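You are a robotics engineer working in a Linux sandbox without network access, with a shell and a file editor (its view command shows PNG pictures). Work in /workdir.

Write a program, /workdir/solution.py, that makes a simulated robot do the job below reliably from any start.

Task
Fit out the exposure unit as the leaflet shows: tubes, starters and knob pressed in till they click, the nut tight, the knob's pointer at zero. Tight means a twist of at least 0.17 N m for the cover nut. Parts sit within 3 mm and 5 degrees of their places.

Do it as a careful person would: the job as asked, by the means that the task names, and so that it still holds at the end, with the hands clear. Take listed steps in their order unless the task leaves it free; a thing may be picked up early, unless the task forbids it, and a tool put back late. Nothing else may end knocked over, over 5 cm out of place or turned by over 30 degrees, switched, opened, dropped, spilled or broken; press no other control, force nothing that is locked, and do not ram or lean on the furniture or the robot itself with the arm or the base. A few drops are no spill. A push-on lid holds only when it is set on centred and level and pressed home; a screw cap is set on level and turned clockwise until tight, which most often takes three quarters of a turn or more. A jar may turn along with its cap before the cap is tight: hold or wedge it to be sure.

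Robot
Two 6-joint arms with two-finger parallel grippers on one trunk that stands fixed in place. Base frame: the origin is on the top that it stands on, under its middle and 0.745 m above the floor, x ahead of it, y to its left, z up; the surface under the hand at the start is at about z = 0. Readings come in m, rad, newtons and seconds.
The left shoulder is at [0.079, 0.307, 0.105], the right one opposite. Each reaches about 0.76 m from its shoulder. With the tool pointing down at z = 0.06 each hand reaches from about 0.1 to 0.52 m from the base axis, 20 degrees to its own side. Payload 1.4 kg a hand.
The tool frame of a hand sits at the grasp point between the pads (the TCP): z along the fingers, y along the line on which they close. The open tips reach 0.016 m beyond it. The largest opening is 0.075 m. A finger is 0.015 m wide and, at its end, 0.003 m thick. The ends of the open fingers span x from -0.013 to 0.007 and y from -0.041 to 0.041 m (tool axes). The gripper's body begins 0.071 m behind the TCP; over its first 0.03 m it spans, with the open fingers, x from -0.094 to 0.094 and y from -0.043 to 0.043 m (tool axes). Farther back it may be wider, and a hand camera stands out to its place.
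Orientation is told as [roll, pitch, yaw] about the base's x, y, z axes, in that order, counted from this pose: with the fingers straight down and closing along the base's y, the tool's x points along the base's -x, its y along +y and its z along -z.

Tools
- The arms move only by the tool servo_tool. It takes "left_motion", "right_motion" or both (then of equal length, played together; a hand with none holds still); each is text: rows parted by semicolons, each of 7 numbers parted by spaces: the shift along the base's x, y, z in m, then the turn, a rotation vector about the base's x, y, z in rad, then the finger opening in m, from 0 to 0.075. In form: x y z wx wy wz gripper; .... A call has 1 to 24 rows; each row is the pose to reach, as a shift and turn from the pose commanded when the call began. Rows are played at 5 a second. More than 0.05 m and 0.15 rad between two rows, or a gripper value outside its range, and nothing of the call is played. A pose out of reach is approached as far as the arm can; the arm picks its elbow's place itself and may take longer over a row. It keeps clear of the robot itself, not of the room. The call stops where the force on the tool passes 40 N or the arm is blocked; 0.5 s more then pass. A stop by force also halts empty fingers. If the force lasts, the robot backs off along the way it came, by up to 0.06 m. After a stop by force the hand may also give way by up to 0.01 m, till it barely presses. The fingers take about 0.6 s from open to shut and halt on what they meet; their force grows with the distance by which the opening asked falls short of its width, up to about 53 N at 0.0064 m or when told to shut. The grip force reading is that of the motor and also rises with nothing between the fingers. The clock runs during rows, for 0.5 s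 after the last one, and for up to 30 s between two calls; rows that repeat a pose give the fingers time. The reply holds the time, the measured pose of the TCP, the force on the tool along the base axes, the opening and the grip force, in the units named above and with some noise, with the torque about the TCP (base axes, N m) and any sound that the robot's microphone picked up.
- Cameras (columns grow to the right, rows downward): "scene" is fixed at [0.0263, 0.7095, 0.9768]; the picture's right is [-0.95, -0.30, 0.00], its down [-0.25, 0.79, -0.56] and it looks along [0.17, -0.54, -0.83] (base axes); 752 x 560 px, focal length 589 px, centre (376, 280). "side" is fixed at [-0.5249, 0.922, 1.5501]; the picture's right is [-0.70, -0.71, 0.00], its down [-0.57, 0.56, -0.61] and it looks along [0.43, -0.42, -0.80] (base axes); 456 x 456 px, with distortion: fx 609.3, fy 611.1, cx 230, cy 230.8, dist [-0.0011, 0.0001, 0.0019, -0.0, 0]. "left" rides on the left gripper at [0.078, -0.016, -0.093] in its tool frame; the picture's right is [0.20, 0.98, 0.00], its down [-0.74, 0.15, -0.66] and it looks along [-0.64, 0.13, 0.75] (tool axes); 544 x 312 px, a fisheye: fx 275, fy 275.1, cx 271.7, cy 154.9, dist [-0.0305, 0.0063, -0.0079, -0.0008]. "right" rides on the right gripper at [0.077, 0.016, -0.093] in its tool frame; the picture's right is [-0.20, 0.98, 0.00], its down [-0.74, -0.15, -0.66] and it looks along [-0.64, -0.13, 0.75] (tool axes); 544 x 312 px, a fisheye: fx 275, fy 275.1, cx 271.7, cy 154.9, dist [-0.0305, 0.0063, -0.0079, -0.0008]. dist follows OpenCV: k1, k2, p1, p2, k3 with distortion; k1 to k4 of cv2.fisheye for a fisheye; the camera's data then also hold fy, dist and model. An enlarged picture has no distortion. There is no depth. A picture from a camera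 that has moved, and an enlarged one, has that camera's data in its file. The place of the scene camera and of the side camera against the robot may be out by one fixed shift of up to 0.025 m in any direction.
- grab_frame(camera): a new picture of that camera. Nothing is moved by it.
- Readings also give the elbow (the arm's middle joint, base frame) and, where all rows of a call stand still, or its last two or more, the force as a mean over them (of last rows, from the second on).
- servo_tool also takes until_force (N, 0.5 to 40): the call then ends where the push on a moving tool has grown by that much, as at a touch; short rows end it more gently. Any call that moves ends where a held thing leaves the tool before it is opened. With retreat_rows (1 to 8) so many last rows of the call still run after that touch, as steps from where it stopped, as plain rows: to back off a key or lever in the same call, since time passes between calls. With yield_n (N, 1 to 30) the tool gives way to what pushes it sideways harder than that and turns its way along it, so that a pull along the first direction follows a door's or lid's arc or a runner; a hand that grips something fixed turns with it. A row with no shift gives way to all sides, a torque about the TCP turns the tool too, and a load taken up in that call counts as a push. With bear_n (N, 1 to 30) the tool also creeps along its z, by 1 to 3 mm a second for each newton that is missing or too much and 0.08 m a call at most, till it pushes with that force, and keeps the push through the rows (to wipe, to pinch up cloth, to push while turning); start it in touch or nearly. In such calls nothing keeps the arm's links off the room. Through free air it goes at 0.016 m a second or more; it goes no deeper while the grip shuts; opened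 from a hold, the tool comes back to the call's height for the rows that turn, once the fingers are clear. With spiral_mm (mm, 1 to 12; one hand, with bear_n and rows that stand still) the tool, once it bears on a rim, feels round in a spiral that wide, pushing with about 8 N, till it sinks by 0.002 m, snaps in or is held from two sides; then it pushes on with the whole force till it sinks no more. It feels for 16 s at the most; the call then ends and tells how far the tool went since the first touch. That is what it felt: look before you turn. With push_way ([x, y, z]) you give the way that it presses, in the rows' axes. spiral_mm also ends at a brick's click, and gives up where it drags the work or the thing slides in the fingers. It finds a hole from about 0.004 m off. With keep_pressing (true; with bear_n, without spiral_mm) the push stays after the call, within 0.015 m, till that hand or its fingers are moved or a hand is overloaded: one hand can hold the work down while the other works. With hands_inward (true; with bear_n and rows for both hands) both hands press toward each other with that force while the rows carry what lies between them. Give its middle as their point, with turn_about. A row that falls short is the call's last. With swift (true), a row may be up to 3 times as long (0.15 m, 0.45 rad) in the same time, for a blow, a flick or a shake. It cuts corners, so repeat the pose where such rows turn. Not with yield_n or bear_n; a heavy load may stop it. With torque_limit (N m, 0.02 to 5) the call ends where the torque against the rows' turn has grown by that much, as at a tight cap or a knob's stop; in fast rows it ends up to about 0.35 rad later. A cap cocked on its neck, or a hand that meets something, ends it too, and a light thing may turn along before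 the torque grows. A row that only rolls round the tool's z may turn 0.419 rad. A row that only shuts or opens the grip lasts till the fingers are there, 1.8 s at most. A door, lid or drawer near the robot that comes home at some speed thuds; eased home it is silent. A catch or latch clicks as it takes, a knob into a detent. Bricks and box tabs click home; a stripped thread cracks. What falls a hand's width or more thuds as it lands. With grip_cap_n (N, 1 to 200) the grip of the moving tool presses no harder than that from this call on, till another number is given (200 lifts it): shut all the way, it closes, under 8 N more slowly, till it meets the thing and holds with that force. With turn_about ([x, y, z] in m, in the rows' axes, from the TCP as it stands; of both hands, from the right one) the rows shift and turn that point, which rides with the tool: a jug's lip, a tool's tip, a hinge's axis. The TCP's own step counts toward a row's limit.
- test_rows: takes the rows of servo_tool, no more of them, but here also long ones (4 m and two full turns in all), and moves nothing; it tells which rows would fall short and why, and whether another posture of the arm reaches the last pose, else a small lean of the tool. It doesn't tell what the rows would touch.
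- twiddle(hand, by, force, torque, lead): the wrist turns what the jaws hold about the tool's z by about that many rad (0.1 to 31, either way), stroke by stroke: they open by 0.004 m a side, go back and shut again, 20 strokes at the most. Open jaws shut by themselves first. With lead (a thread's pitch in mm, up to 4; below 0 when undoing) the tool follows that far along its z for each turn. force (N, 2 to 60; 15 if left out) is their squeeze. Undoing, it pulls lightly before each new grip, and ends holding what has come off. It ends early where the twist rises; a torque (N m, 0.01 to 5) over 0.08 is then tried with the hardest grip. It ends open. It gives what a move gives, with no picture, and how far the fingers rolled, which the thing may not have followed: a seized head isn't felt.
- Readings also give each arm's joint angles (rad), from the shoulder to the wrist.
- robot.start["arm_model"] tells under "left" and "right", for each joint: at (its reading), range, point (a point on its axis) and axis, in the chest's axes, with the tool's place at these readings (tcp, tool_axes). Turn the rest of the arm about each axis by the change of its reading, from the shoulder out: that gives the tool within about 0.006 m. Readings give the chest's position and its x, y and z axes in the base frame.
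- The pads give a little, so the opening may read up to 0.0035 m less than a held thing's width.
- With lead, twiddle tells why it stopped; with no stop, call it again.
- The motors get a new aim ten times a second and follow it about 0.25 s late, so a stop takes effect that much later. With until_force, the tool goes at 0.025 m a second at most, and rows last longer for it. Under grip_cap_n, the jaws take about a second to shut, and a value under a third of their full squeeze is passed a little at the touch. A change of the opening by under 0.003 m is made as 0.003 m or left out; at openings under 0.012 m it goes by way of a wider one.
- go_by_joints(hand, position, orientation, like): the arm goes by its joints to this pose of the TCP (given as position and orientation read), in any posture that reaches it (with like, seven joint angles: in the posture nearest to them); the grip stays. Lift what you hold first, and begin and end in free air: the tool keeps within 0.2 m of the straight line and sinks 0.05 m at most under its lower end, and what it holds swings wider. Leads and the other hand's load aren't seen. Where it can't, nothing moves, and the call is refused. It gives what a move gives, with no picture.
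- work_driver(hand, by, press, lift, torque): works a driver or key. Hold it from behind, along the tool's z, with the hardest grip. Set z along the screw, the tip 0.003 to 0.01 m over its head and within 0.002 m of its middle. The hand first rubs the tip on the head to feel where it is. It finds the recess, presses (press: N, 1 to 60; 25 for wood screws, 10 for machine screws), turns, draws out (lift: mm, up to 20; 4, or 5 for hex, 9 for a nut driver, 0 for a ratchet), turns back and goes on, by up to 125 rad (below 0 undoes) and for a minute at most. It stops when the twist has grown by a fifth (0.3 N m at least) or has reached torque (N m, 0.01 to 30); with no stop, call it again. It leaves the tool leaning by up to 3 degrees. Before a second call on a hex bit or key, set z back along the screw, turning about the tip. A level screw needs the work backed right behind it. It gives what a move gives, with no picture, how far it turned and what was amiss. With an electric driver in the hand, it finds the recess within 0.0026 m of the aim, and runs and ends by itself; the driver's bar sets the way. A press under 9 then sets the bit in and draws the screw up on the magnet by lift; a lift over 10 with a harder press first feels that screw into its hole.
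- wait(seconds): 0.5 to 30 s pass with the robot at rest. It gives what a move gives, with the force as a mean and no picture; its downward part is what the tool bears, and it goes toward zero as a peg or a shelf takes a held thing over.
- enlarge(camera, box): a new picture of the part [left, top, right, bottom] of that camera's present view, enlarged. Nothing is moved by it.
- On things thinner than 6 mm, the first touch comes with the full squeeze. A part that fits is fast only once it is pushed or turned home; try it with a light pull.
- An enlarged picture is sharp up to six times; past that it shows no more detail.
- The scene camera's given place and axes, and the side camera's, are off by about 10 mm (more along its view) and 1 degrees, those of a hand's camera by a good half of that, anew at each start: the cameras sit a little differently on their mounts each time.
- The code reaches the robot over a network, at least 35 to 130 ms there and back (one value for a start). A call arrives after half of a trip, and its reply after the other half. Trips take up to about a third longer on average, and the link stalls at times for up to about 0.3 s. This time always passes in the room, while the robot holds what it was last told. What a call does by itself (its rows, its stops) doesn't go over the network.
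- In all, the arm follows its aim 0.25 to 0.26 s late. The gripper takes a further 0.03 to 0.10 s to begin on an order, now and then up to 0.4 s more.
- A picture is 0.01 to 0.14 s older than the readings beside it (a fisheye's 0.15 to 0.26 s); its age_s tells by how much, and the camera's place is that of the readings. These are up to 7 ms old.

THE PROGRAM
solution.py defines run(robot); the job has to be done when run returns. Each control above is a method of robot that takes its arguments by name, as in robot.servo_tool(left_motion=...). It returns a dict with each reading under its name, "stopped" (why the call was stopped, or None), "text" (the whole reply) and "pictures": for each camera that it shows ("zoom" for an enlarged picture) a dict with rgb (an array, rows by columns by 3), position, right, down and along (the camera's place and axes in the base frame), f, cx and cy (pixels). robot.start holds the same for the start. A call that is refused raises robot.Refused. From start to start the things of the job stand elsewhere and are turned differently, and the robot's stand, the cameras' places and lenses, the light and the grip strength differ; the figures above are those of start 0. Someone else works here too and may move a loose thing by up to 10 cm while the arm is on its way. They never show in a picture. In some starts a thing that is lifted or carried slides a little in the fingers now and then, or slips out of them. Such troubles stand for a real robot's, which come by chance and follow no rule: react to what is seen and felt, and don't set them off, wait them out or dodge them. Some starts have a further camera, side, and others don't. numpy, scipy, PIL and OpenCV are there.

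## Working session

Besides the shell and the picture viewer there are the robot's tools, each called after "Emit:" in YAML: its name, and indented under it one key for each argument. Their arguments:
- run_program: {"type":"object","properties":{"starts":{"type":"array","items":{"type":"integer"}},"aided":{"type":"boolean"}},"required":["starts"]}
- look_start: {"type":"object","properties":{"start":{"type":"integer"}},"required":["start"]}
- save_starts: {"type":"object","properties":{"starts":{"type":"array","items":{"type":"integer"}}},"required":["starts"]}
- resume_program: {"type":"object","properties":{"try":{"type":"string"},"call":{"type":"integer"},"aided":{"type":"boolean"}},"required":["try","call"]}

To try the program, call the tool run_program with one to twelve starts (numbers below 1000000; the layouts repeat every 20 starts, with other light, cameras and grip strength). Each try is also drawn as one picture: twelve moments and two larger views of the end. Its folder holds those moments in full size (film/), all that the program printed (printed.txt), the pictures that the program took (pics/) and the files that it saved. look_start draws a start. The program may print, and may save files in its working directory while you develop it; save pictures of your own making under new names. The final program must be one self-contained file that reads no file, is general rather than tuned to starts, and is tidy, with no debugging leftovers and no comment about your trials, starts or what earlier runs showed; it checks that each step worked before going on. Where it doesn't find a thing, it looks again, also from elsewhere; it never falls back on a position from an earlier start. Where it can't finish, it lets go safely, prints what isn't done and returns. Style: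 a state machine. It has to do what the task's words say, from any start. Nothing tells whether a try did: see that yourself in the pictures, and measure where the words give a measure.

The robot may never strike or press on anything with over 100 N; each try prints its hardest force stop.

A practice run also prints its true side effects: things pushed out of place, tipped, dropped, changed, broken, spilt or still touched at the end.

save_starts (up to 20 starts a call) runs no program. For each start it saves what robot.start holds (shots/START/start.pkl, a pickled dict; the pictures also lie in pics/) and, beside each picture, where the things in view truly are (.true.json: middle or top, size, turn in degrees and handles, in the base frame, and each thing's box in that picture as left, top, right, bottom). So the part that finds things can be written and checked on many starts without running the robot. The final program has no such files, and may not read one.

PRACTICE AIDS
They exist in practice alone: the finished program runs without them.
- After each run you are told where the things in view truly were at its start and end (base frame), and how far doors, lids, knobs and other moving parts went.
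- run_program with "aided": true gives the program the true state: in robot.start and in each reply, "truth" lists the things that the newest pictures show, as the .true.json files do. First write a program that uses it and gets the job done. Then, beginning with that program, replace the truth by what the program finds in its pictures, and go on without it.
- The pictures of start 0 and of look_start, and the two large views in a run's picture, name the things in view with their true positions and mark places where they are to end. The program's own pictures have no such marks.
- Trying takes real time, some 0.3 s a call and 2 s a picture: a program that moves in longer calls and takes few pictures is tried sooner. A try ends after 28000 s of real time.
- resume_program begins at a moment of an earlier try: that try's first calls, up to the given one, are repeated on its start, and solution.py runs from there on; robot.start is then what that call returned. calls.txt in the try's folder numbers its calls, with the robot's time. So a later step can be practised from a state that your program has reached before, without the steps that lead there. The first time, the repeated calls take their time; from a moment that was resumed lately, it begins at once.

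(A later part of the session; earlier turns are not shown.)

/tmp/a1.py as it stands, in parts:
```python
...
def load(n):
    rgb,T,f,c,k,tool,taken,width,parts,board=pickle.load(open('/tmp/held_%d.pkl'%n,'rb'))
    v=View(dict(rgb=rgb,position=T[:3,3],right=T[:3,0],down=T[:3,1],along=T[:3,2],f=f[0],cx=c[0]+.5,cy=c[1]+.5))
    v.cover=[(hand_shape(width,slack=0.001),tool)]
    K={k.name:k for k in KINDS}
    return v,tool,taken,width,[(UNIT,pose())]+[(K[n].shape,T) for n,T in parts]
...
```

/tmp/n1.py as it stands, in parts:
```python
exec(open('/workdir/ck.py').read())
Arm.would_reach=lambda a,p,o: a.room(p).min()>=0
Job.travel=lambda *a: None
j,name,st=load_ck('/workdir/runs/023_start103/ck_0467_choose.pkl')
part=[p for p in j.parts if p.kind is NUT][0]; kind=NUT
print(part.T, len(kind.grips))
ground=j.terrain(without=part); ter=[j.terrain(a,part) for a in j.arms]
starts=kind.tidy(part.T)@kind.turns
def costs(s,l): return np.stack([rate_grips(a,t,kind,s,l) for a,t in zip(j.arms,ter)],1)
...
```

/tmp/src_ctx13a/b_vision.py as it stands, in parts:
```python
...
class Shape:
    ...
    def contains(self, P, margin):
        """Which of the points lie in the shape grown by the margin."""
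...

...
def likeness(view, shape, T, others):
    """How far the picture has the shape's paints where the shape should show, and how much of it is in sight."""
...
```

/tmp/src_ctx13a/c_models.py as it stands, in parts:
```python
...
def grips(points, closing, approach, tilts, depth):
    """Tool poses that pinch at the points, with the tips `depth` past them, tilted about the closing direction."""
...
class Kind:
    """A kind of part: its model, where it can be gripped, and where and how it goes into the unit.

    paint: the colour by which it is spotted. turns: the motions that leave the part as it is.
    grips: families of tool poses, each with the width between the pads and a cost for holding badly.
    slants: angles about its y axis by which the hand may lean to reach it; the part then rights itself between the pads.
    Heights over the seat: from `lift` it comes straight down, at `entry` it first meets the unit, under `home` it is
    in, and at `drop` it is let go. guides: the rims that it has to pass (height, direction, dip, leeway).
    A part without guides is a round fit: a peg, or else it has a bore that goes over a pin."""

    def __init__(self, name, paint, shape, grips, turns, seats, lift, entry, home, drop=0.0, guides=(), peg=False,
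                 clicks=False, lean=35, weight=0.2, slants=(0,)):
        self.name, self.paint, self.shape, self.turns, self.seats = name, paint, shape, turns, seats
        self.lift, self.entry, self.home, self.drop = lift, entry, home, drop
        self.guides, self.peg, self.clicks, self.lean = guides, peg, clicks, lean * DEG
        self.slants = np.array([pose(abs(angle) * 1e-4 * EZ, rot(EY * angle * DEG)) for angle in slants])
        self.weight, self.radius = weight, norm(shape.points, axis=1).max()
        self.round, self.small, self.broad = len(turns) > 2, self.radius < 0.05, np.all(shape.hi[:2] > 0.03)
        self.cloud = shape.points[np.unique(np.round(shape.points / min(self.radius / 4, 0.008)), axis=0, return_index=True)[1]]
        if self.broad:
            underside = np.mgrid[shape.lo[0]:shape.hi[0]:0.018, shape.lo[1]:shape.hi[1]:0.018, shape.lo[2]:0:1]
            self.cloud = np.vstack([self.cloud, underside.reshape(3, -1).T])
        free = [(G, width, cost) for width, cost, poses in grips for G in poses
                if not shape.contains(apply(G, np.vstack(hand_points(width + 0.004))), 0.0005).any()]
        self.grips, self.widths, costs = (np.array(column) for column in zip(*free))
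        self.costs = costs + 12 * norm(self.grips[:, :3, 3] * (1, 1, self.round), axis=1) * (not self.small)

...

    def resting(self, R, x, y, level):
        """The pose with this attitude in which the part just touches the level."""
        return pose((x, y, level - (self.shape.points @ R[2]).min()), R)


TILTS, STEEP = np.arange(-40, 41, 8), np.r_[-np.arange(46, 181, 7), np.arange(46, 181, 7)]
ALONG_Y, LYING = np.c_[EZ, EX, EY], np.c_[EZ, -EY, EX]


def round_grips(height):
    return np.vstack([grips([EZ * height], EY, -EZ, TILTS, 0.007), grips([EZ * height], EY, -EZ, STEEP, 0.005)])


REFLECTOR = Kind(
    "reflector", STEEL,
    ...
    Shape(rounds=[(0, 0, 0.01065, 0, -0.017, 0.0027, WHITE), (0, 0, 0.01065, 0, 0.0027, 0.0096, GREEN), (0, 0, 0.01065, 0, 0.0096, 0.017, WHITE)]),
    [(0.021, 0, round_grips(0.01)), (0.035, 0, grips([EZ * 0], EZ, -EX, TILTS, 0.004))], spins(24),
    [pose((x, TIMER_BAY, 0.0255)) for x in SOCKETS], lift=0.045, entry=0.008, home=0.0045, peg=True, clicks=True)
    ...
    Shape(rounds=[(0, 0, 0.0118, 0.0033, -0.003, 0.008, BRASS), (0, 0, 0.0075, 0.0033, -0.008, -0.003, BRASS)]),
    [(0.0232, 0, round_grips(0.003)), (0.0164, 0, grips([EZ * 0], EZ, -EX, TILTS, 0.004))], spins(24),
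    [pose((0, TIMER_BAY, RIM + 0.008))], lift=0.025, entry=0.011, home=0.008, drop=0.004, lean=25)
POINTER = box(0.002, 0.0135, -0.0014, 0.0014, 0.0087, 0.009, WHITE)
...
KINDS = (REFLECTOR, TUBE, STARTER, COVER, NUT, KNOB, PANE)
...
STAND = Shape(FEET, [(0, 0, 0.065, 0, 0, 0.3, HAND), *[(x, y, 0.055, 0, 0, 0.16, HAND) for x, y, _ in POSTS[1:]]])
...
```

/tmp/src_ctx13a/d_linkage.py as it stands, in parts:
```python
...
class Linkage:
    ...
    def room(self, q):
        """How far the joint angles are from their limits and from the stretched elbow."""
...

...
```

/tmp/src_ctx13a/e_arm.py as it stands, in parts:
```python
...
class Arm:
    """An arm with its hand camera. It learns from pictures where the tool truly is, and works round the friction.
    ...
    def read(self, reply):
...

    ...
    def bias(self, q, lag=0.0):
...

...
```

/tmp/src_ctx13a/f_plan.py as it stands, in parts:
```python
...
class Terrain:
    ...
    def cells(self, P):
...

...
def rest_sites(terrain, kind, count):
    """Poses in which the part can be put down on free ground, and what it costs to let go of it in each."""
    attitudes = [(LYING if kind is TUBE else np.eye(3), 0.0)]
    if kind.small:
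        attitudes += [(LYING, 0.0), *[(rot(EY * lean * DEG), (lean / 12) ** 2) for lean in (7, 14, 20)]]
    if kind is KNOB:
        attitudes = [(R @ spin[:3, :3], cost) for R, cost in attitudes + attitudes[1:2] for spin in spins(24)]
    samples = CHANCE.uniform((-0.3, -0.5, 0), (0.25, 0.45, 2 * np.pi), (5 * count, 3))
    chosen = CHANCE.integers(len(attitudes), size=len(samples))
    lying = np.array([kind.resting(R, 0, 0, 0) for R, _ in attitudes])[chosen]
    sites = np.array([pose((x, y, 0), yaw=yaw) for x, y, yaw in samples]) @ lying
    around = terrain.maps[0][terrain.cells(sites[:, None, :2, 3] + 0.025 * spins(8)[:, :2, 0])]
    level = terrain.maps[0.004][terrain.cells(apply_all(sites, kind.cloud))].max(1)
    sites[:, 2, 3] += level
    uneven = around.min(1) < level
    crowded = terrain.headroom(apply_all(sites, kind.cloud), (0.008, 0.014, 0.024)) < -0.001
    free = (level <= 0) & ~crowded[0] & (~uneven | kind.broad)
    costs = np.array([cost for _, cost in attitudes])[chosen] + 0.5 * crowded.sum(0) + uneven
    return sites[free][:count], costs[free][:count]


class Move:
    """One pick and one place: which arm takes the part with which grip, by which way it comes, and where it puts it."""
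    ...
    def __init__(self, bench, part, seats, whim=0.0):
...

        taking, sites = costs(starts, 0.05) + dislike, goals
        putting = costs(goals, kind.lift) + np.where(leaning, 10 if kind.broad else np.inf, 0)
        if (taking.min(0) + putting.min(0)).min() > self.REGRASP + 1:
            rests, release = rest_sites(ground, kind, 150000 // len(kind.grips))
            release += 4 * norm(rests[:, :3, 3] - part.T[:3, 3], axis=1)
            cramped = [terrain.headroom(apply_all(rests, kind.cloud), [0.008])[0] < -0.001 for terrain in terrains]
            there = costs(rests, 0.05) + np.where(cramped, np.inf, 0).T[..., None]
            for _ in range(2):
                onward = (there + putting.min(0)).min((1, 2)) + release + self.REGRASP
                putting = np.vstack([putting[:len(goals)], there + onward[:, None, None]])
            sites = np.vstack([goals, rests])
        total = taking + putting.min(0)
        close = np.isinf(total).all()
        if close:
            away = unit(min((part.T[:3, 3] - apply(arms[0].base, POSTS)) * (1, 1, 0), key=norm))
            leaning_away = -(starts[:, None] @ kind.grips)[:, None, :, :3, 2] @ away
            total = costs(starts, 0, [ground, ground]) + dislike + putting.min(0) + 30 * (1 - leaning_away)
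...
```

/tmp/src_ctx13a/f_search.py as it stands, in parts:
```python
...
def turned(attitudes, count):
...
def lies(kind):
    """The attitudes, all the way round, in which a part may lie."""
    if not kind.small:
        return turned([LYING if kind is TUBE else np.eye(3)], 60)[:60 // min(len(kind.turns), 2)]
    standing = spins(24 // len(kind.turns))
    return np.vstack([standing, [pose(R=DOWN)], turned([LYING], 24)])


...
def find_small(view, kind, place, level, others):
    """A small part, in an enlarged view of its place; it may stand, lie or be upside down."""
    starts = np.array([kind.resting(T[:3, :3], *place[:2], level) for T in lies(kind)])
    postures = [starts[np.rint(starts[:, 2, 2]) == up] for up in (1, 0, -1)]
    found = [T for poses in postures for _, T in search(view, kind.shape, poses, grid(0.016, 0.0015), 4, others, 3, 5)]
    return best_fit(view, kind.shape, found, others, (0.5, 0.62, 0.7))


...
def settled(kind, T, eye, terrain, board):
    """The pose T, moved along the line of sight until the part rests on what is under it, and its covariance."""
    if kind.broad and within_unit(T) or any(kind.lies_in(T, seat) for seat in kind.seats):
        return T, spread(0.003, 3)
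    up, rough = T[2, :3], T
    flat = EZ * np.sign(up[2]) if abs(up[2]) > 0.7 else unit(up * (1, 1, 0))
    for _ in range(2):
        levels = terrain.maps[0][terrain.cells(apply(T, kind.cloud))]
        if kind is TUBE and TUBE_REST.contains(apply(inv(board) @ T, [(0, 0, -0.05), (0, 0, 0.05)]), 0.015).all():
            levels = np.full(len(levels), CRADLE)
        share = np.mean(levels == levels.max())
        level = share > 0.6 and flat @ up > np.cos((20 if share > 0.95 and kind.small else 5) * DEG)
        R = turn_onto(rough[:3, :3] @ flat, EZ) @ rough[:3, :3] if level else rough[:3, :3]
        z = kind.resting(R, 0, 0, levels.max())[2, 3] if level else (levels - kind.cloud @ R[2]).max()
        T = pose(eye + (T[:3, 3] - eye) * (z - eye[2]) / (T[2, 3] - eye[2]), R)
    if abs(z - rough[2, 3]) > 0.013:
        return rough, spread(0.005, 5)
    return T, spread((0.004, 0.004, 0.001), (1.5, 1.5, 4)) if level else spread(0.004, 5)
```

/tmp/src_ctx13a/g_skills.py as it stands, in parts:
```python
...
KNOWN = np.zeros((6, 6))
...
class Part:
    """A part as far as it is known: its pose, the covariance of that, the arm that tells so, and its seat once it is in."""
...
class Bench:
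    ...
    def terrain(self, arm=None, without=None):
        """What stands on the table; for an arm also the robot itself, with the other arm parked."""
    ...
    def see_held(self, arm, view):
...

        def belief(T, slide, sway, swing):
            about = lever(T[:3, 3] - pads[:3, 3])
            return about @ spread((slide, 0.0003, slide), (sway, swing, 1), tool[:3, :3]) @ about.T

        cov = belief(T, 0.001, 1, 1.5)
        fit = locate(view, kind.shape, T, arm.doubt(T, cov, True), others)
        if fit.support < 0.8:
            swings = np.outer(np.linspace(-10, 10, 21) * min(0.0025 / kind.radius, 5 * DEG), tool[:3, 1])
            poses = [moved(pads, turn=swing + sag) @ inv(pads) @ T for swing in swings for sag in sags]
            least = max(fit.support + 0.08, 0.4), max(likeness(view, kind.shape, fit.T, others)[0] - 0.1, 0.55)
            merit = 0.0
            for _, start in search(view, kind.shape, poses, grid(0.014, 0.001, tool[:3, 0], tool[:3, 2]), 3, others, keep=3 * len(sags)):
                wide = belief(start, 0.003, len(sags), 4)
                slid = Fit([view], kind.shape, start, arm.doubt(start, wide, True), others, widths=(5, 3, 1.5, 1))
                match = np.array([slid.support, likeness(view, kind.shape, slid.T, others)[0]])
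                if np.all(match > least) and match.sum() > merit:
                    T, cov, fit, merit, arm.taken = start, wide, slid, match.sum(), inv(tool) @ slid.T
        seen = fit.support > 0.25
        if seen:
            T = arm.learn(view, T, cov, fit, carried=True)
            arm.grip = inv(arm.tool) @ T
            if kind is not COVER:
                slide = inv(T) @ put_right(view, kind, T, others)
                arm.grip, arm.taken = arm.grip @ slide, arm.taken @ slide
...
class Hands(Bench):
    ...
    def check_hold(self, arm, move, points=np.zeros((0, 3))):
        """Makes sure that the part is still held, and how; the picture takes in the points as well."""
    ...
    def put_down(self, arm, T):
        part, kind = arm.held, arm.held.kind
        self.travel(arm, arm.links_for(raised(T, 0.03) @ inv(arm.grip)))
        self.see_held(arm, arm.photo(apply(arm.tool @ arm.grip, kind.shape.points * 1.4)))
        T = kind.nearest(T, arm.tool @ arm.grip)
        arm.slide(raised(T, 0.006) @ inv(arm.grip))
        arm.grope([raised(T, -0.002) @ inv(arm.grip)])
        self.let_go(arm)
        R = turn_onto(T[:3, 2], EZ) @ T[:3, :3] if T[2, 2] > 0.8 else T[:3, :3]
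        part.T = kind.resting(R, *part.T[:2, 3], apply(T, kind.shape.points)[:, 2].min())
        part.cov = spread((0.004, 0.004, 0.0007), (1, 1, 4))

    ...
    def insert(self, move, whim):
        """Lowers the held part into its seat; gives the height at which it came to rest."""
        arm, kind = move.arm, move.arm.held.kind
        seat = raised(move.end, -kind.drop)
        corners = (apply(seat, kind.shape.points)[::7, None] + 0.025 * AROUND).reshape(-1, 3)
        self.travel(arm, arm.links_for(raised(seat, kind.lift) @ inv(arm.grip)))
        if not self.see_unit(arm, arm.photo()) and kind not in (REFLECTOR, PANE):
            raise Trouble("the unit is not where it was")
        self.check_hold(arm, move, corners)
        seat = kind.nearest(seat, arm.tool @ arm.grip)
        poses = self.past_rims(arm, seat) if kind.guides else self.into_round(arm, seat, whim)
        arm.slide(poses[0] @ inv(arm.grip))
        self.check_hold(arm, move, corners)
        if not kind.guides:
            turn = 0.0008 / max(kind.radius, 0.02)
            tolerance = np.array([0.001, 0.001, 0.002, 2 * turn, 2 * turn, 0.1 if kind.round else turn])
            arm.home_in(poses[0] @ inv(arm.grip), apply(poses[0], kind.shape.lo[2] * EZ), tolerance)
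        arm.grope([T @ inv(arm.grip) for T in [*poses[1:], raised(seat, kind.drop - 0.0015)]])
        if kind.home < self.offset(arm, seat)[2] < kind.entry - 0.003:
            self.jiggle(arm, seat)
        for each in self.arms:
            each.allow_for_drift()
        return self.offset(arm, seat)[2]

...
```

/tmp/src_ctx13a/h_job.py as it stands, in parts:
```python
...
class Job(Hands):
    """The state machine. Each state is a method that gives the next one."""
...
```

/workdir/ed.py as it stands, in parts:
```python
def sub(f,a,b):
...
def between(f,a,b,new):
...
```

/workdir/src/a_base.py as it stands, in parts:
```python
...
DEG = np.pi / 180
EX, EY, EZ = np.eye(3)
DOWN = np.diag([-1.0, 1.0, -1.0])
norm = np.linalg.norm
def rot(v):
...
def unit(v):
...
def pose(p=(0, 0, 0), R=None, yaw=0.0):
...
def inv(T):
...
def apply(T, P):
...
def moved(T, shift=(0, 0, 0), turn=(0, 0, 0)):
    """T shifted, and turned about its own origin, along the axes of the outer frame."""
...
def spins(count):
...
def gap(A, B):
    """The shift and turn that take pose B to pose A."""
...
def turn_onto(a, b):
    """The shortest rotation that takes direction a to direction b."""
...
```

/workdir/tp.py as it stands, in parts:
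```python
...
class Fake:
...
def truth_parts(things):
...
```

```bash
cd /workdir && python3 /tmp/n1.py 2>&1 | tail -40
```

```text
[[-1.      0.      0.     -0.0531]
 [ 0.      1.      0.     -0.3196]
 [-0.      0.     -1.      0.008 ]
 [ 0.      0.      0.      1.    ]] 124
0 w 0.0232 ang 40 y [0. 1. 0.] take [inf inf] put [0.3 0.3] ly [0 0] up [207 196]
2 w 0.0232 ang 24 y [0. 1. 0.] take [inf inf] put [0.1 inf] ly [0 0] up [206 182]
4 w 0.0232 ang 8 y [0. 1. 0.] take [inf inf] put [0.3 inf] ly [0 0] up [178 150]
6 w 0.0232 ang -8 y [0. 1. 0.] take [inf inf] put [0.4 inf] ly [0 0] up [136 104]
8 w 0.0232 ang -24 y [0. 1. 0.] take [inf inf] put [0.3 inf] ly [0 0] up [65 61]
10 w 0.0232 ang -40 y [0. 1. 0.] take [inf inf] put [0.7 1.9] ly [31 28] up [1 4]
22 w 0.0232 ang 46 y [0. 1. 0.] take [inf inf] put [0.7 0.7] ly [0 0] up [193 187]
24 w 0.0232 ang 60 y [0. 1. 0.] take [inf inf] put [2.5 0.9] ly [0 0] up [ 95 105]
26 w 0.0232 ang 74 y [0. 1. 0.] take [inf inf] put [inf 2.4] ly [0 0] up [4 3]
28 w 0.0232 ang 88 y [0. 1. 0.] take [inf inf] put [inf inf] ly [0 0] up [0 0]
30 w 0.0232 ang 102 y [0. 1. 0.] take [inf inf] put [inf inf] ly [0 0] up [0 0]
32 w 0.0232 ang 116 y [0. 1. 0.] take [inf inf] put [inf inf] ly [0 0] up [0 0]
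34 w 0.0232 ang 130 y [0. 1. 0.] take [inf inf] put [inf inf] ly [0 0] up [0 0]
36 w 0.0232 ang 144 y [0. 1. 0.] take [inf inf] put [inf inf] ly [0 0] up [0 0]
38 w 0.0232 ang 158 y [0. 1. 0.] take [inf inf] put [inf inf] ly [0 0] up [0 0]
40 w 0.0232 ang 172 y [0. 1. 0.] take [inf inf] put [inf inf] ly [0 0] up [0 0]
42 w 0.0232 ang -46 y [0. 1. 0.] take [inf inf] put [1.1 6.2] ly [38 35] up [0 0]
44 w 0.0232 ang -60 y [0. 1. 0.] take [inf inf] put [inf inf] ly [47 40] up [0 0]
46 w 0.0232 ang -74 y [0. 1. 0.] take [inf inf] put [inf inf] ly [53 41] up [0 0]
48 w 0.0232 ang -88 y [0. 1. 0.] take [inf inf] put [inf inf] ly [53 37] up [0 0]
50 w 0.0232 ang -102 y [0. 1. 0.] take [inf inf] put [inf inf] ly [37 36] up [0 0]
52 w 0.0232 ang -116 y [0. 1. 0.] take [inf inf] put [inf inf] ly [26 27] up [0 0]
54 w 0.0232 ang -130 y [0. 1. 0.] take [inf inf] put [inf inf] ly [1 1] up [0 0]
56 w 0.0232 ang -144 y [0. 1. 0.] take [inf inf] put [inf inf] ly [0 0] up [0 0]
58 w 0.0232 ang -158 y [0. 1. 0.] take [inf inf] put [inf inf] ly [0 0] up [0 0]
60 w 0.0232 ang -172 y [0. 1. 0.] take [inf inf] put [inf inf] ly [0 0] up [0 0]
102 w 0.0164 ang -90 y [0. 0. 1.] take [inf inf] put [inf inf] ly [62 45] up [0 0]
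104 w 0.0164 ang -90 y [0. 0. 1.] take [inf inf] put [inf inf] ly [63 51] up [0 0]
106 w 0.0164 ang -90 y [0. 0. 1.] take [inf inf] put [inf inf] ly [58 47] up [0 0]
108 w 0.0164 ang -90 y [0. 0. 1.] take [inf inf] put [inf inf] ly [51 47] up [0 0]
110 w 0.0164 ang -90 y [0. 0. 1.] take [inf inf] put [inf inf] ly [44 29] up [0 0]
112 w 0.0164 ang -90 y [0. 0. 1.] take [inf inf] put [inf inf] ly [15 17] up [0 0]
```

```bash
cd /workdir && cat /tmp/m1.py; sed -n 1,109p src/a_base.py | grep -n "def \|^[A-Z]" ; grep -n "def unit" -A4 src/a_base.py; cat src/devtail.py | sed -n 1,157p | cut -c1-220
```

```text
exec(open('/workdir/tp.py').read().split("if __name__")[0])
Arm.would_reach=lambda a,p,o: a.room(p).min()>=0
Job.travel=lambda *a: None
rng=np.random.default_rng(int(sys.argv[3]) if sys.argv[3:] else 0); kind=globals()[sys.argv[1]]; bad=tot=0
for n in range(20):
  U,parts=truth_parts(json.load(open(f'/workdir/shots/{n}/pics/000_scene.true.json'))['things'])
  b=Job(Fake(n)); b.parts=[Part(k,T,KNOWN,None) for k,T in parts]
  def put(a,links): a.q=links-a.bias(links); a.q=links-a.bias(a.q); a.aim=a.q.copy()
  for a in b.arms: a.base=pose(-U); put(a,a.parked)
  for k in KINDS[:KINDS.index(kind)]:
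      for part,s in zip([p for p in b.parts if p.kind is k],k.seats): part.T=s; part.seat=s
  mine=[p for p in b.parts if p.kind is kind]
  if not mine: continue
  done=0
  for trial in range(200):
    part=mine[rng.integers(len(mine))]; T0=part.T; ter=b.terrain(without=part)
    T=moved(T0,rot(EZ*rng.uniform(0,6.3))@EX*rng.uniform(0.04,0.1))
    P=apply(T,kind.cloud); lv=ter.maps[0.002][ter.cells(P)].max()
    stand=apply(b.arms[0].base,POSTS)
    if lv>0 or STAND.contains(apply(inv(b.arms[0].base),P),0.005).any(): continue
    part.T=kind.resting(T[:3,:3],*T[:2,3],lv); t0=time.time()
    m=Move(b,part,kind.seats); tot+=1
    if m.cost>15: bad+=np.isinf(m.cost); print(n,kind.name,'at base',((part.T[:3,3]+U)*1000).round(),'yaw %.0f up %.0f'%(yaw_of(T)/DEG,T[2,2]),'cost %.1f'%m.cost,flush=True)
    part.T=T0; done+=1
    if done==int(sys.argv[2]): break
print(kind.name,bad,'of',tot)
3:The hand cameras find the unit and the parts by fitting models of them to the edges in the pictures, and the same fits
22:DEG = np.pi / 180
23:EX, EY, EZ = np.eye(3)
24:DOWN = np.diag([-1.0, 1.0, -1.0])
28:def rot(v):
32:def rotvec(R):
36:def unit(v):
40:def pose(p=(0, 0, 0), R=None, yaw=0.0):
47:def inv(T):
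51:def apply(T, P):
55:def apply_all(poses, P):
59:def raised(T, height):
63:def moved(T, shift=(0, 0, 0), turn=(0, 0, 0)):
68:def spins(count):
72:def combine(A, B):
76:def gap(A, B):
81:def yaw_of(T):
85:def squared_up(R):
90:def turn_onto(a, b):
96:def spread(shift, turn, R=np.eye(3)):
103:def lever(arm):
36:def unit(v):
37-    return v / (norm(v, axis=-1, keepdims=True) + 1e-12)
38-
39-
40-def pose(p=(0, 0, 0), R=None, yaw=0.0):


# ======================= dev only
import pickle, time, traceback
from PIL import Image
np.set_printoptions(precision=4, suppress=True, linewidth=200)
LOG = open('log.txt', 'w'); STATE = dict(n=0, k=0, truth=None, t=0)
def log(*a): print('[%d]' % STATE['n'], *a, file=LOG, flush=True)
def mm(v): return '(' + ' '.join('%.1f' % (x * 1000) for x in np.ravel(v)) + ')'
def e6(v): return mm(v[:3]) + '(' + ' '.join('%.1f' % (x / DEG) for x in v[3:]) + ')'
NAMES = {'reflector': REFLECTOR, 'ultraviolet tube': TUBE, 'lamp starter': STARTER, 'timer cover': COVER, 'cover nut': NUT, 'timer knob': KNOB, 'framed pane': PANE}
class Spy:
    def __init__(s, robot): s.robot = robot; s.start = robot.start; s.Refused = robot.Refused
    def __getattr__(s, name):
        def f(**kw):
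            STATE['n'] += 1
            try: r = getattr(s.robot, name)(**kw)
            except s.robot.Refused as e: log('REFUSED', name, e); raise
            if r.get('truth'): STATE['truth'] = r['truth']
            STATE['t'] = r.get('t', STATE['t'])
            extra = [l for l in r['text'].split('\n') if l.strip() and not l.startswith(('t:', 'left_', 'right_', 'chest', 'left joints', 'right joints', 'stops so far'))]
            if name not in ('enlarge', 'grab_frame') and (extra or r.get('stopped')): log('  TEXT', name, {k: v for k, v in kw.items() if 'motion' not in k}, r.get('stopped'), extra)
            return r
        return f
def overlay(view, bodies, others=()):
    im = view.rgb.copy()
    for sh, T, col in bodies:
        o = Outline(view, sh, T, others, 4)
        for u, v in view.project(apply(T, o.P)): cv2.circle(im, (int(round(u)), int(round(v))), 0, col, -1)
    return im
_locate = locate
def locate(view, shape, T, cov, others=(), **kw):
    t0 = time.process_time(); fit = _locate(view, shape, T, cov, others, **kw)
    name = 'unit' if shape is UNIT else next((k.name.replace(' ', '') for k in KINDS if k.shape is shape), 'hand')
    STATE['k'] += 1; tag = 'f%04d_%03d_%s' % (STATE['n'], STATE['k'], name)
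    log('  fit', tag, 'sup %.2f n %d' % (fit.support, fit.points), 'moved', e6(gap(fit.T, T)), 'pri', mm(np.sqrt(np.diag(cov))[:3]), 'post', mm(np.sqrt(np.diag(fit.cov))[:3]))
    Image.fromarray(overlay(view, [(shape, fit.T, (255, 0, 255))], others)).save(tag + '.jpg', quality=88)
    return fit
_marks = put_right
def put_right(view, kind, T, others):
    T2 = _marks(view, kind, T, others)
    if not np.allclose(T, T2): log('  MARKS', kind.name, e6(gap(T2, T)))
    return T2
_home = Arm.home_in
def home_in(self, T, point, tol, **kw):
    n0 = STATE['n']; e0 = lever(point - T[:3, 3]) @ gap(T, self.tool); w = _home(self, T, point, tol, **kw)
    log('  home', self.name, e6(e0), '->', e6(lever(point - T[:3, 3]) @ gap(T, self.tool)), 'in', STATE['n'] - n0); return w
Arm.home_in = home_in
_slide = Arm.slide
def slide(self, T, *a, **kw):
    d = gap(T, self.tool)
    try: return _slide(self, T, *a, **kw)
    finally: log('  slide', self.name, e6(d), 'left', e6(gap(T, self.tool)), 'F', self.force)
Arm.slide = slide
_fingers = Arm.set_fingers
def set_fingers(self, *a, **kw):
    T = self.tool; r = _fingers(self, *a, **kw); log('  fingers', self.name, a, 'width %.4f' % self.width, r[self.name + '_grip_force'], 'moved', e6(gap(self.tool, T))); return r
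Arm.set_fingers = set_fingers
TRACE = []
_call = Arm.call
def call(self, control, **kw):
    e = dict(n=STATE['n'] + 1, name=self.name, control=control, kw=kw, aim0=self.aim.copy(), brace0=self.brace.copy(), q0=self.q.copy(), load=self.load.copy(), held=self.held and self.held.kind.name)
    r = _call(self, control, **kw); e.update(q=self.q.copy(), force=self.force, stopped=r['stopped'], text=r['text']); TRACE.append(e); return r
Arm.call = call
def true_parts(things, U):
    out = []
    for t in things:
        k = NAMES.get(t['name'])
        if not k: continue
        c = np.array(t['centre']) - U; y = np.radians(t['yaw'])
        if k is TUBE: R = rot(EZ * y) @ LYING
        elif k in (STARTER, NUT) and t['tilt'] > 45: R = rot(EZ * (y - np.pi / 2)) @ LYING
        else: R = rot(EZ * (y + np.pi / 2))
        out.append(Part(k, pose(c, R), spread((0.003, 0.003, 0.0007), (1, 1, 4)), None))
    return out
def nearest_truth(part, T, U):
    c = [t for t in STATE['truth'] or [] if NAMES.get(t['name']) is part.kind]
    if not c: return 'no truth'
    t = min(c, key=lambda t: norm(np.array(t['centre']) - U - T[:3, 3]))
    return 'truth-est %s yaw %s tilt %s' % (mm(np.array(t['centre']) - U - T[:3, 3]), t['yaw'], t['tilt'])

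def traced(cls, name, after=None):
    f = getattr(cls, name)
    def g(self, *a, **kw):
        r = f(self, *a, **kw)
        after(self, r, *a, **kw); return r
    setattr(cls, name, g)
def truth_all(): return STATE['truth'] or []
def tru(self, part, T=None):
    if 'U' not in STATE: return ''
    u = [t for t in truth_all() if t['name'] == 'exposure unit']
    if u: STATE['U'] = np.array(u[0]['centre']) * (1, 1, 0) + (0, 0, 0.009)
    return nearest_truth(part, part.T if T is None else T, STATE['U']) + (' uyaw %s' % u[0]['yaw'] if u and u[0]['yaw'] != -90 else '')
def held_off(a):
    j = STATE['job']
    if not (a.held and j.move and j.move.seat is not None): return ''
    return e6(j.offset(a, raised(j.move.end, -a.held.kind.drop)))
traced(Arm, 'grope', lambda a, r, *_: log('  GROPE', held_off(a), 'F', a.force))
traced(Arm, 'push', lambda a, r, f: log('  PUSH', f, held_off(a), 'F', a.force))
traced(Hands, 'check_hold', lambda j, r, a, *_: log('  HOLD', held_off(a), 'grip', e6(gap(inv(j.move.grip @ a.grip), pose())), tru(j, a.held, a.tool @ a.grip)))
traced(Bench, 'note', lambda j, r, a, v, k, fit: r and log(' NOTE', k.name, mm(j.parts[-1].T[:3, 3]), 'up %.2f' % j.parts[-1].T[2, 2], 'sup %.2f shown %.2f' % (fit.support, fit.shown), tru(j, j.parts[-1])))
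traced(Bench, 'scan', lambda j, r, *a, **k: r and log('  LEADS', [(k.name, mm(p)) for k, p in r]))
traced(Bench, 'look_at', lambda j, r, t, *a, **k: log(' LOOK', mm(t), r and r.name))
traced(Hands, 'run_down', lambda j, r, a, t: log('  STROKE', r, len(t), [x for x in TWISTS[-4:]]))
traced(Hands, 'pull_tight', lambda j, r, a, t: log('  PULL', r, TWISTS[-12:]))
traced(Bench, 'see_pointer', lambda j, r, a, k: log('  POINTER %.1f' % (r / DEG), tru(j, k)))
traced(Hands, 'holds_fast', lambda j, r, a: log('  FAST', r, a.force))
traced(Bench, 'sits', lambda j, r, a, p, s: log('  SITS', r, p.kind.name, tru(j, p)))
TWISTS = []
traced(Arm, 'follow', lambda a, r, *_, **k: TWISTS.append(a.twist))
def state_log(name):
    f = getattr(Job, name)
    def g(self):
        STATE['job'] = self; m = self.move
        log('STATE', name, 't %.0f cpu %.0f' % (STATE['t'], time.process_time()), *([self.part.kind.name, m.arm.name, 'cost %.1f' % m.cost, mm(m.start[:3, 3]), '->', mm(m.end[:3, 3]), 'grip', mm(m.grip[:3, 3]), 'z', (m.e
        if name in ('choose', 'tighten', 'seat', 'check', 'dial', 'finish'): save_ck(self, name)
        try: r = f(self)
        except Exception as e:
            log('TROUBLE', repr(e))
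            if not isinstance(e, (Trouble, self.robot.Refused)): log(traceback.format_exc())
            raise
        finally:
            if name == 'check': log(' RESULT', self.part.kind.name, tru(self, self.part))
        return r
    setattr(Job, name, g)
for _n in ('set_up', 'survey', 'choose', 'fetch', 'shift', 'seat', 'press', 'tighten', 'dial', 'release', 'check', 'inspect', 'recover', 'take_bearings', 'finish'): state_log(_n)
SHARED = {('kind', i): k for i, k in enumerate(KINDS)}
SHARED.update({('seat', i, j): x for i, k in enumerate(KINDS) for j, x in enumerate(k.seats)})
IDS = {id(v): k for k, v in SHARED.items()}
def save_ck(job, name):
    class P(pickle.Pickler):
        def persistent_id(s, o):
            if isinstance(o, Spy): return ('robot',)
            if isinstance(o, type) and o.__name__ in ('Arm', 'Part', 'Move', 'View', 'Linkage', 'Job'): return ('cls', o.__name__)
            return IDS.get(id(o))
    for a in job.arms: a.lens.rgb = a.lens.channels = a.lens.open = None
    with open('ck_%04d_%s.pkl' % (STATE['n'], name), 'wb') as f: P(f).dump((job, name, {k: STATE[k] for k in ('n', 'k', 'U', 't') if k in STATE}))
def load_ck(path, robot):
    class U(pickle.Unpickler):
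        def persistent_load(s, k): return robot if k == ('robot',) else globals()[k[1]] if k[0] == 'cls' else SHARED[k]
    return U(open(path, 'rb')).load()
RESUME = None
def run(robot):
    import resource, glob
    spy = Spy(robot)
    if RESUME:
        t = robot.start['t']; job = None
        for path in RESUME:
            j, name, st = load_ck(path, spy)
            if job is None or abs(st['t'] - t) < abs(STATE['t'] - t): job, first = j, name; STATE.update(st)
        log('RESUMED', first, STATE['t'], t); job.run(getattr(job, first))
    else:
        th = robot.start.get('truth')
        if th: STATE['U'] = np.array([t for t in th if t['name'] == 'exposure unit'][0]['centre']) * (1, 1, 0) + (0, 0, 0.009)
        job = Job(spy); job.run(job.set_up)
    pickle.dump(TRACE, open('trace.pkl', 'wb'))
    print('calls', STATE['n'], 't %.0f cpu %.0f mem %d' % (STATE['t'], time.process_time(), resource.getrusage(0).ru_maxrss / 1000))
```

```bash
cd /workdir && cat > e_tmp.py <<'EOF'
from ed import *
# ---- attitudes and grips of toppled parts
sub('c_models.py','''TILTS, STEEP = np.arange(-40, 41, 8), np.r_[-np.arange(46, 181, 7), np.arange(46, 181, 7)]
''','''TILTS = np.arange(-40, 41, 8)
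''')
between('c_models.py','def round_grips(height):','REFLECTOR = Kind(','''def round_grips(upper, lower):
    """Grips across a round part: from above and from the side at the upper height, from below at the lower."""
    bands = [(upper, TILTS, 0.007), (upper, np.arange(46, 117, 7), 0.005), (lower, np.arange(123, 152, 7), 0.004)]
    return np.vstack([grips([EZ * height], EY, -EZ, np.union1d(tilts, -tilts), depth) for height, tilts, depth in bands])


''')
sub('c_models.py','round_grips(0.01))','round_grips(0.01, -0.005))')
sub('c_models.py','round_grips(0.003))','round_grips(0.003, -0.001))')
sub('c_models.py','''    slants: angles about''','''    tips: the angles of its axis from the vertical, other than upright and upside down, at which it can come to rest.
    slants: angles about''')
sub('c_models.py','''clicks=False, lean=35, weight=0.2, slants=(0,)):''','''clicks=False, lean=35, weight=0.2, tips=(90,), slants=(0,)):''')
sub('c_models.py','''        self.guides, self.peg, self.clicks, self.lean = guides, peg, clicks, lean * DEG
''','''        self.guides, self.peg, self.clicks, self.lean, self.tips = guides, peg, clicks, lean * DEG, np.array(tips) * DEG
''')
sub('c_models.py','drop=0.004, lean=25)','drop=0.004, lean=25, tips=(49.3, 90))')
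sub('f_search.py','''    standing = spins(24 // len(kind.turns))
    return np.vstack([standing, [pose(R=DOWN)], turned([LYING], 24)])
''','''    standing = spins(24 // len(kind.turns))
    return np.vstack([standing, [pose(R=DOWN)], turned([rot(EY * tip) for tip in kind.tips], 24)])
''')
sub('f_search.py','''    postures = [starts[np.rint(starts[:, 2, 2]) == up] for up in (1, 0, -1)]
''','''    postures = [starts[np.isclose(starts[:, 2, 2], np.cos(tip), atol=0.01)] for tip in (0, *kind.tips, np.pi)]
''')
sub('f_search.py','''    flat = EZ * np.sign(up[2]) if abs(up[2]) > 0.7 else unit(up * (1, 1, 0))
''','''    flat = max((np.cos(tip) * EZ + np.sin(tip) * unit(up * (1, 1, 0)) for tip in (0, *kind.tips, np.pi)), key=up.dot)
''')
# ---- how a held part sits
sub('g_skills.py','min(0.0025 / kind.radius, 5 * DEG), tool','min(0.0025 / kind.radius, 1.5 * DEG), tool')
sub('g_skills.py','''                match = np.array([slid.support, likeness(view, kind.shape, slid.T, others)[0]])
''','''                odd = 0.6 * norm(gap(slid.T, T0)[3:]) * kind.small
                match = np.array([slid.support - odd, likeness(view, kind.shape, slid.T, others)[0]])
''')
sub('g_skills.py','''            merit = 0.0
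''','''            merit, T0 = 0.0, fit.T
''')
EOF
python3 e_tmp.py && sed -i 's/\bT0\b/still/g' src/g_skills.py && grep -n "still" src/g_skills.py; python3 /tmp/n1.py 2>&1 | awk '$10!="[inf" || NR<6' | head -30
```

```text
134:        """Finds out how the part sits in the fingers: still as it was taken, or slid and swung between the pads.
151:            merit, still = 0.0, fit.T
155:                odd = 0.6 * norm(gap(slid.T, still)[3:]) * kind.small
281:        """Makes sure that the part is still held, and how; the picture takes in the points as well."""
[[-1.      0.      0.     -0.0531]
 [ 0.      1.      0.     -0.3196]
 [-0.      0.     -1.      0.008 ]
 [ 0.      0.      0.      1.    ]] 108
0 w 0.0232 ang 40 y [0. 1. 0.] take [inf inf] put [0.3 0.3] ly [0 0] up [238 230]
2 w 0.0232 ang 24 y [0. 1. 0.] take [inf inf] put [0.1 inf] ly [0 0] up [239 211]
4 w 0.0232 ang 8 y [0. 1. 0.] take [inf inf] put [0.3 inf] ly [0 0] up [198 186]
6 w 0.0232 ang -8 y [0. 1. 0.] take [inf inf] put [0.4 inf] ly [0 0] up [152 140]
8 w 0.0232 ang -24 y [0. 1. 0.] take [inf inf] put [0.3 inf] ly [0 0] up [65 64]
10 w 0.0232 ang -40 y [0. 1. 0.] take [inf inf] put [0.7 1.9] ly [38 38] up [1 2]
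22 w 0.0232 ang 116 y [0. 1. 0.] take [inf inf] put [inf inf] ly [0 0] up [0 0]
24 w 0.0232 ang 102 y [0. 1. 0.] take [inf inf] put [inf inf] ly [0 0] up [0 0]
26 w 0.0232 ang 88 y [0. 1. 0.] take [inf inf] put [inf inf] ly [0 0] up [0 0]
28 w 0.0232 ang 74 y [0. 1. 0.] take [inf inf] put [inf 2.4] ly [0 0] up [1 7]
30 w 0.0232 ang 60 y [0. 1. 0.] take [inf inf] put [2.5 0.9] ly [0 0] up [115 128]
32 w 0.0232 ang 46 y [0. 1. 0.] take [inf inf] put [0.7 0.7] ly [0 0] up [226 226]
34 w 0.0232 ang -53 y [0. 1. 0.] take [inf inf] put [8.3 inf] ly [51 48] up [0 0]
36 w 0.0232 ang -67 y [0. 1. 0.] take [inf inf] put [inf inf] ly [70 53] up [0 0]
38 w 0.0232 ang -81 y [0. 1. 0.] take [inf inf] put [inf inf] ly [67 47] up [0 0]
40 w 0.0232 ang -95 y [0. 1. 0.] take [inf inf] put [inf inf] ly [57 42] up [0 0]
42 w 0.0232 ang -109 y [0. 1. 0.] take [inf inf] put [inf inf] ly [39 35] up [0 0]
66 w 0.0232 ang 151 y [0. 1. 0.] take [0.4 0.2] put [inf inf] ly [0 0] up [0 0]
68 w 0.0232 ang 137 y [0. 1. 0.] take [inf inf] put [inf inf] ly [0 0] up [0 0]
70 w 0.0232 ang 123 y [0. 1. 0.] take [inf inf] put [inf inf] ly [0 0] up [0 0]
72 w 0.0232 ang -130 y [0. 1. 0.] take [inf inf] put [inf inf] ly [ 9 20] up [0 0]
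74 w 0.0232 ang -144 y [0. 1. 0.] take [0.2 0.2] put [inf inf] ly [0 0] up [0 0]
86 w 0.0164 ang -90 y [0. 0. 1.] take [inf inf] put [inf inf] ly [65 56] up [0 0]
88 w 0.0164 ang -90 y [0. 0. 1.] take [inf inf] put [inf inf] ly [74 60] up [0 0]
90 w 0.0164 ang -90 y [0. 0. 1.] take [inf inf] put [inf inf] ly [68 47] up [0 0]
92 w 0.0164 ang -90 y [0. 0. 1.] take [inf inf] put [inf inf] ly [51 43] up [0 0]
```

```bash
cd /workdir && cat > e_tmp.py <<'EOF'
from ed import *
sub('c_models.py','''    tips: the angles of its axis from the vertical, other than upright and upside down, at which it can come to rest.
''','''    tips: the angles of its axis from the vertical at which it can come to rest.
''')
sub('c_models.py','tips=(90,)','tips=(0, 90, 180)')
sub('c_models.py','tips=(49.3, 90)','tips=(0, 49.3, 90, 180)')
sub('c_models.py','''    def resting(self, R, x, y, level):''','''    def steadied(self, R):
        """The attitude nearest to R in which the part can rest."""
        up = max((np.cos(tip) * EZ + np.sin(tip) * unit(R[2] * (1, 1, 0)) for tip in self.tips), key=R[2].dot)
        return turn_onto(R @ up, EZ) @ R

    def resting(self, R, x, y, level):''')
sub('f_search.py','turned([rot(EY * tip) for tip in kind.tips], 24)','turned([rot(EY * tip) for tip in kind.tips[1:-1]], 24)')
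sub('f_search.py','for tip in (0, *kind.tips, np.pi)]','for tip in kind.tips]')
between('f_search.py','    up, rough = T[2, :3], T\n','    for _ in range(2):\n        levels','''    rough, steady = T, kind.steadied(T[:3, :3])
''')
sub('f_search.py','''and flat @ up > np.cos(''','''and steady[2] @ rough[2, :3] > np.cos(''')
sub('f_search.py','''R = turn_onto(rough[:3, :3] @ flat, EZ) @ rough[:3, :3] if level else''','''R = steady if level else''')
sub('g_skills.py','''        R = turn_onto(T[:3, 2], EZ) @ T[:3, :3] if T[2, 2] > 0.8 else T[:3, :3]
        part.T = kind.resting(R, *part''','''        part.T = kind.resting(kind.steadied(T[:3, :3]), *part''')
sub('f_plan.py','''        attitudes += [(LYING, 0.0), *[(rot(EY * lean * DEG), (lean / 12) ** 2) for lean in (7, 14, 20)]]
''','''        attitudes += [(LYING, 0.0), *[(rot(EY * lean * DEG), (lean / 12) ** 2) for lean in (7, 14, 20)], (rot(12 * DEG * EY) @ LYING, 1.0)]
''')
sub('g_skills.py','''            merit, still = 0.0, fit.T
''','''            merit, still = 0.0, T
''')
# ---- a part that is not where the hand should have brought it is lifted again
sub('g_skills.py','''        self.check_hold(arm, move, corners)
        if not kind.guides:
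''','''        self.check_hold(arm, move, corners)
        if not kind.guides:
            if norm(gap(arm.tool @ arm.grip, poses[0])[:3]) > 0.008:
                return kind.entry
''')
EOF
python3 e_tmp.py; cat > /tmp/m2.py <<'EOF'
exec(open('/workdir/tp.py').read().split("if __name__")[0])
Arm.would_reach=lambda a,p,o: a.room(p).min()>=0
Job.travel=lambda *a: None
rng=np.random.default_rng(int(sys.argv[3]) if sys.argv[3:] else 0); kind=globals()[sys.argv[1]]; bad=tot=0
for n in range(0,20,int(sys.argv[2])):
  U,parts=truth_parts(json.load(open(f'/workdir/shots/{n}/pics/000_scene.true.json'))['things'])
  b=Job(Fake(n)); b.parts=[Part(k,T,KNOWN,None) for k,T in parts]
  def put(a,links): a.q=links-a.bias(links); a.q=links-a.bias(a.q); a.aim=a.q.copy()
  for a in b.arms: a.base=pose(-U); put(a,a.parked)
  for k in KINDS[:KINDS.index(kind)]:
      for part,s in zip([p for p in b.parts if p.kind is k],k.seats): part.T=s; part.seat=s
  mine=[p for p in b.parts if p.kind is kind]
  if not mine: continue
  for tip in kind.tips[1:]:
   for trial in range(200):
    part=mine[rng.integers(len(mine))]; T0=part.T; ter=b.terrain(without=part)
    T=moved(T0,rot(EZ*rng.uniform(0,6.3))@EX*rng.uniform(0.0,0.1)); T[:3,:3]=rot(EZ*rng.uniform(0,6.3))@rot(EY*tip)@rot(EZ*rng.uniform(0,6.3))
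    P=apply(T,kind.cloud); lv=ter.maps[0.002][ter.cells(P)].max()
    if lv>0 or STAND.contains(apply(inv(b.arms[0].base),P),0.005).any(): continue
    part.T=kind.resting(T[:3,:3],*T[:2,3],lv); t0=time.time(); out=[]; p0=part.T[:3,3]+U
    for step in range(6):
        m=Move(b,part,kind.seats)
        if np.isinf(m.cost): out.append('NONE'); break
        out.append('%.1f %s ang %.0f->tilt %.0f'%(m.cost,m.arm.name[0],np.degrees(np.arccos(-m.grip[2,2])),np.degrees(np.arccos(m.end[2,2]))))
        if m.seat is not None: break
        part.T=kind.resting(kind.steadied(m.end[:3,:3]),*m.end[:2,3],apply(m.end,kind.shape.points)[:,2].min())
    print(n,kind.name,(p0*1000).round(),'tip %.0f'%(tip/DEG),out,'%.0fs'%(time.time()-t0),flush=True)
    part.T=T0; break
EOF
(python3 /tmp/m2.py NUT 3 > /tmp/m2n.txt 2>&1 &  python3 /tmp/m2.py STARTER 3 > /tmp/m2s.txt 2>&1; wait); cat /tmp/m2n.txt /tmp/m2s.txt
```

```text
0 nut [ 160. -244.   20.] tip 49 ['3.5 r ang 16->tilt 0'] 0s
0 nut [ 179. -226.   21.] tip 90 ['15.8 r ang 95->tilt 90', '7.8 r ang 53->tilt 7', '0.1 r ang 16->tilt 0'] 5s
0 nut [ 189. -221.   17.] tip 180 ['NONE'] 3s
3 nut [141. -65.  11.] tip 49 ['1.3 l ang 24->tilt 0'] 0s
3 nut [144. -99.  12.] tip 90 ['15.3 r ang 88->tilt 90', '7.8 r ang 46->tilt 0', '0.1 l ang 16->tilt 0'] 6s
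3 nut [217.  15.  17.] tip 180 ['20.8 r ang 130->tilt 90', '8.3 r ang 53->tilt 14', '2.2 l ang 24->tilt 0'] 5s
6 nut [129. -41.  20.] tip 49 ['9.1 r ang 46->tilt 7', '0.2 l ang 24->tilt 0'] 3s
6 nut [88. 29. 12.] tip 90 ['29.9 r ang 90->tilt 90', '8.0 r ang 53->tilt 7', '0.7 r ang 24->tilt 0'] 5s
6 nut [230.  15.  17.] tip 180 ['21.6 l ang 130->tilt 90', '8.0 r ang 46->tilt 7', '0.1 l ang 16->tilt 0'] 5s
9 nut [ 207. -165.   20.] tip 49 ['0.6 r ang 24->tilt 0'] 0s
9 nut [ 127. -137.   12.] tip 90 ['11.2 l ang 46->tilt 14', '0.2 r ang 24->tilt 0'] 3s
9 nut [ 187. -150.   17.] tip 180 ['20.2 r ang 130->tilt 90', '8.2 r ang 53->tilt 7', '0.1 r ang 16->tilt 0'] 5s
12 nut [ 141. -155.   20.] tip 49 ['1.0 l ang 24->tilt 0'] 0s
12 nut [ 155. -211.   21.] tip 90 ['19.0 r ang 90->tilt 90', '7.9 r ang 46->tilt 7', '0.1 r ang 16->tilt 0'] 5s
12 nut [ 165. -269.   17.] tip 180 ['28.1 r ang 144->tilt 90', '9.5 r ang 60->tilt 14', '0.1 r ang 16->tilt 0'] 5s
15 nut [109.  71.  11.] tip 49 ['19.5 l ang 88->tilt 90', '8.3 l ang 53->tilt 7', '0.1 l ang 16->tilt 0'] 5s
15 nut [227.  82.  21.] tip 90 ['12.0 r ang 60->tilt 20', '0.1 l ang 16->tilt 0'] 3s
15 nut [258.  42.  17.] tip 180 ['18.0 r ang 130->tilt 90', '7.6 l ang 46->tilt 7', '0.1 l ang 16->tilt 0'] 5s
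18 nut [ 205. -146.   20.] tip 49 ['0.5 r ang 24->tilt 0'] 0s
18 nut [ 124. -221.   21.] tip 90 ['20.8 r ang 90->tilt 90', '8.1 r ang 53->tilt 7', '0.1 r ang 16->tilt 0'] 5s
18 nut [ 141. -170.   17.] tip 180 ['NONE'] 2s
0 starter [ 232. -357.   20.] tip 90 ['10.6 r ang 67->tilt 14', '0.1 r ang 16->tilt 0'] 4s
0 starter [ 300. -299.   26.] tip 180 ['23.7 r ang 123->tilt 90', '7.9 r ang 53->tilt 7', '0.1 r ang 16->tilt 0'] 7s
3 starter [ 295. -133.   19.] tip 90 ['8.7 r ang 53->tilt 0', '0.1 l ang 16->tilt 0'] 4s
3 starter [ 283. -213.   26.] tip 180 ['17.3 r ang 137->tilt 90', '8.7 l ang 60->tilt 7', '0.1 l ang 16->tilt 0'] 6s
6 starter [248.  38.  20.] tip 90 ['14.9 l ang 88->tilt 90', '8.8 l ang 40->tilt 7', '0.0 l ang 8->tilt 0'] 5s
6 starter [ 241. -107.   26.] tip 180 ['16.9 r ang 130->tilt 90', '8.0 r ang 53->tilt 7', '0.4 r ang 24->tilt 0'] 5s
9 starter [ 235. -440.   20.] tip 90 ['8.7 r ang 60->tilt 7', '0.1 r ang 16->tilt 0'] 3s
9 starter [ 410. -300.   26.] tip 180 ['21.0 r ang 130->tilt 102', '7.5 r ang 53->tilt 0', '0.1 r ang 16->tilt 0'] 5s
12 starter [ 193. -175.   20.] tip 90 ['9.1 r ang 60->tilt 7', '0.1 r ang 16->tilt 0'] 3s
12 starter [ 228. -166.   26.] tip 180 ['18.9 r ang 130->tilt 90', '8.6 r ang 60->tilt 7', '0.1 r ang 16->tilt 0'] 5s
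15 starter [ 290. -206.   20.] tip 90 ['9.6 r ang 67->tilt 14', '0.7 r ang 32->tilt 0'] 3s
15 starter [321. -96.  26.] tip 180 ['19.5 r ang 130->tilt 90', '10.2 l ang 53->tilt 0', '0.0 l ang 8->tilt 0'] 5s
18 starter [ 267. -244.   20.] tip 90 ['9.7 r ang 53->tilt 14', '0.1 r ang 16->tilt 0'] 3s
18 starter [ 315. -187.   26.] tip 180 ['20.0 r ang 130->tilt 90', '8.1 r ang 60->tilt 7', '0.1 r ang 16->tilt 0'] 5s
```

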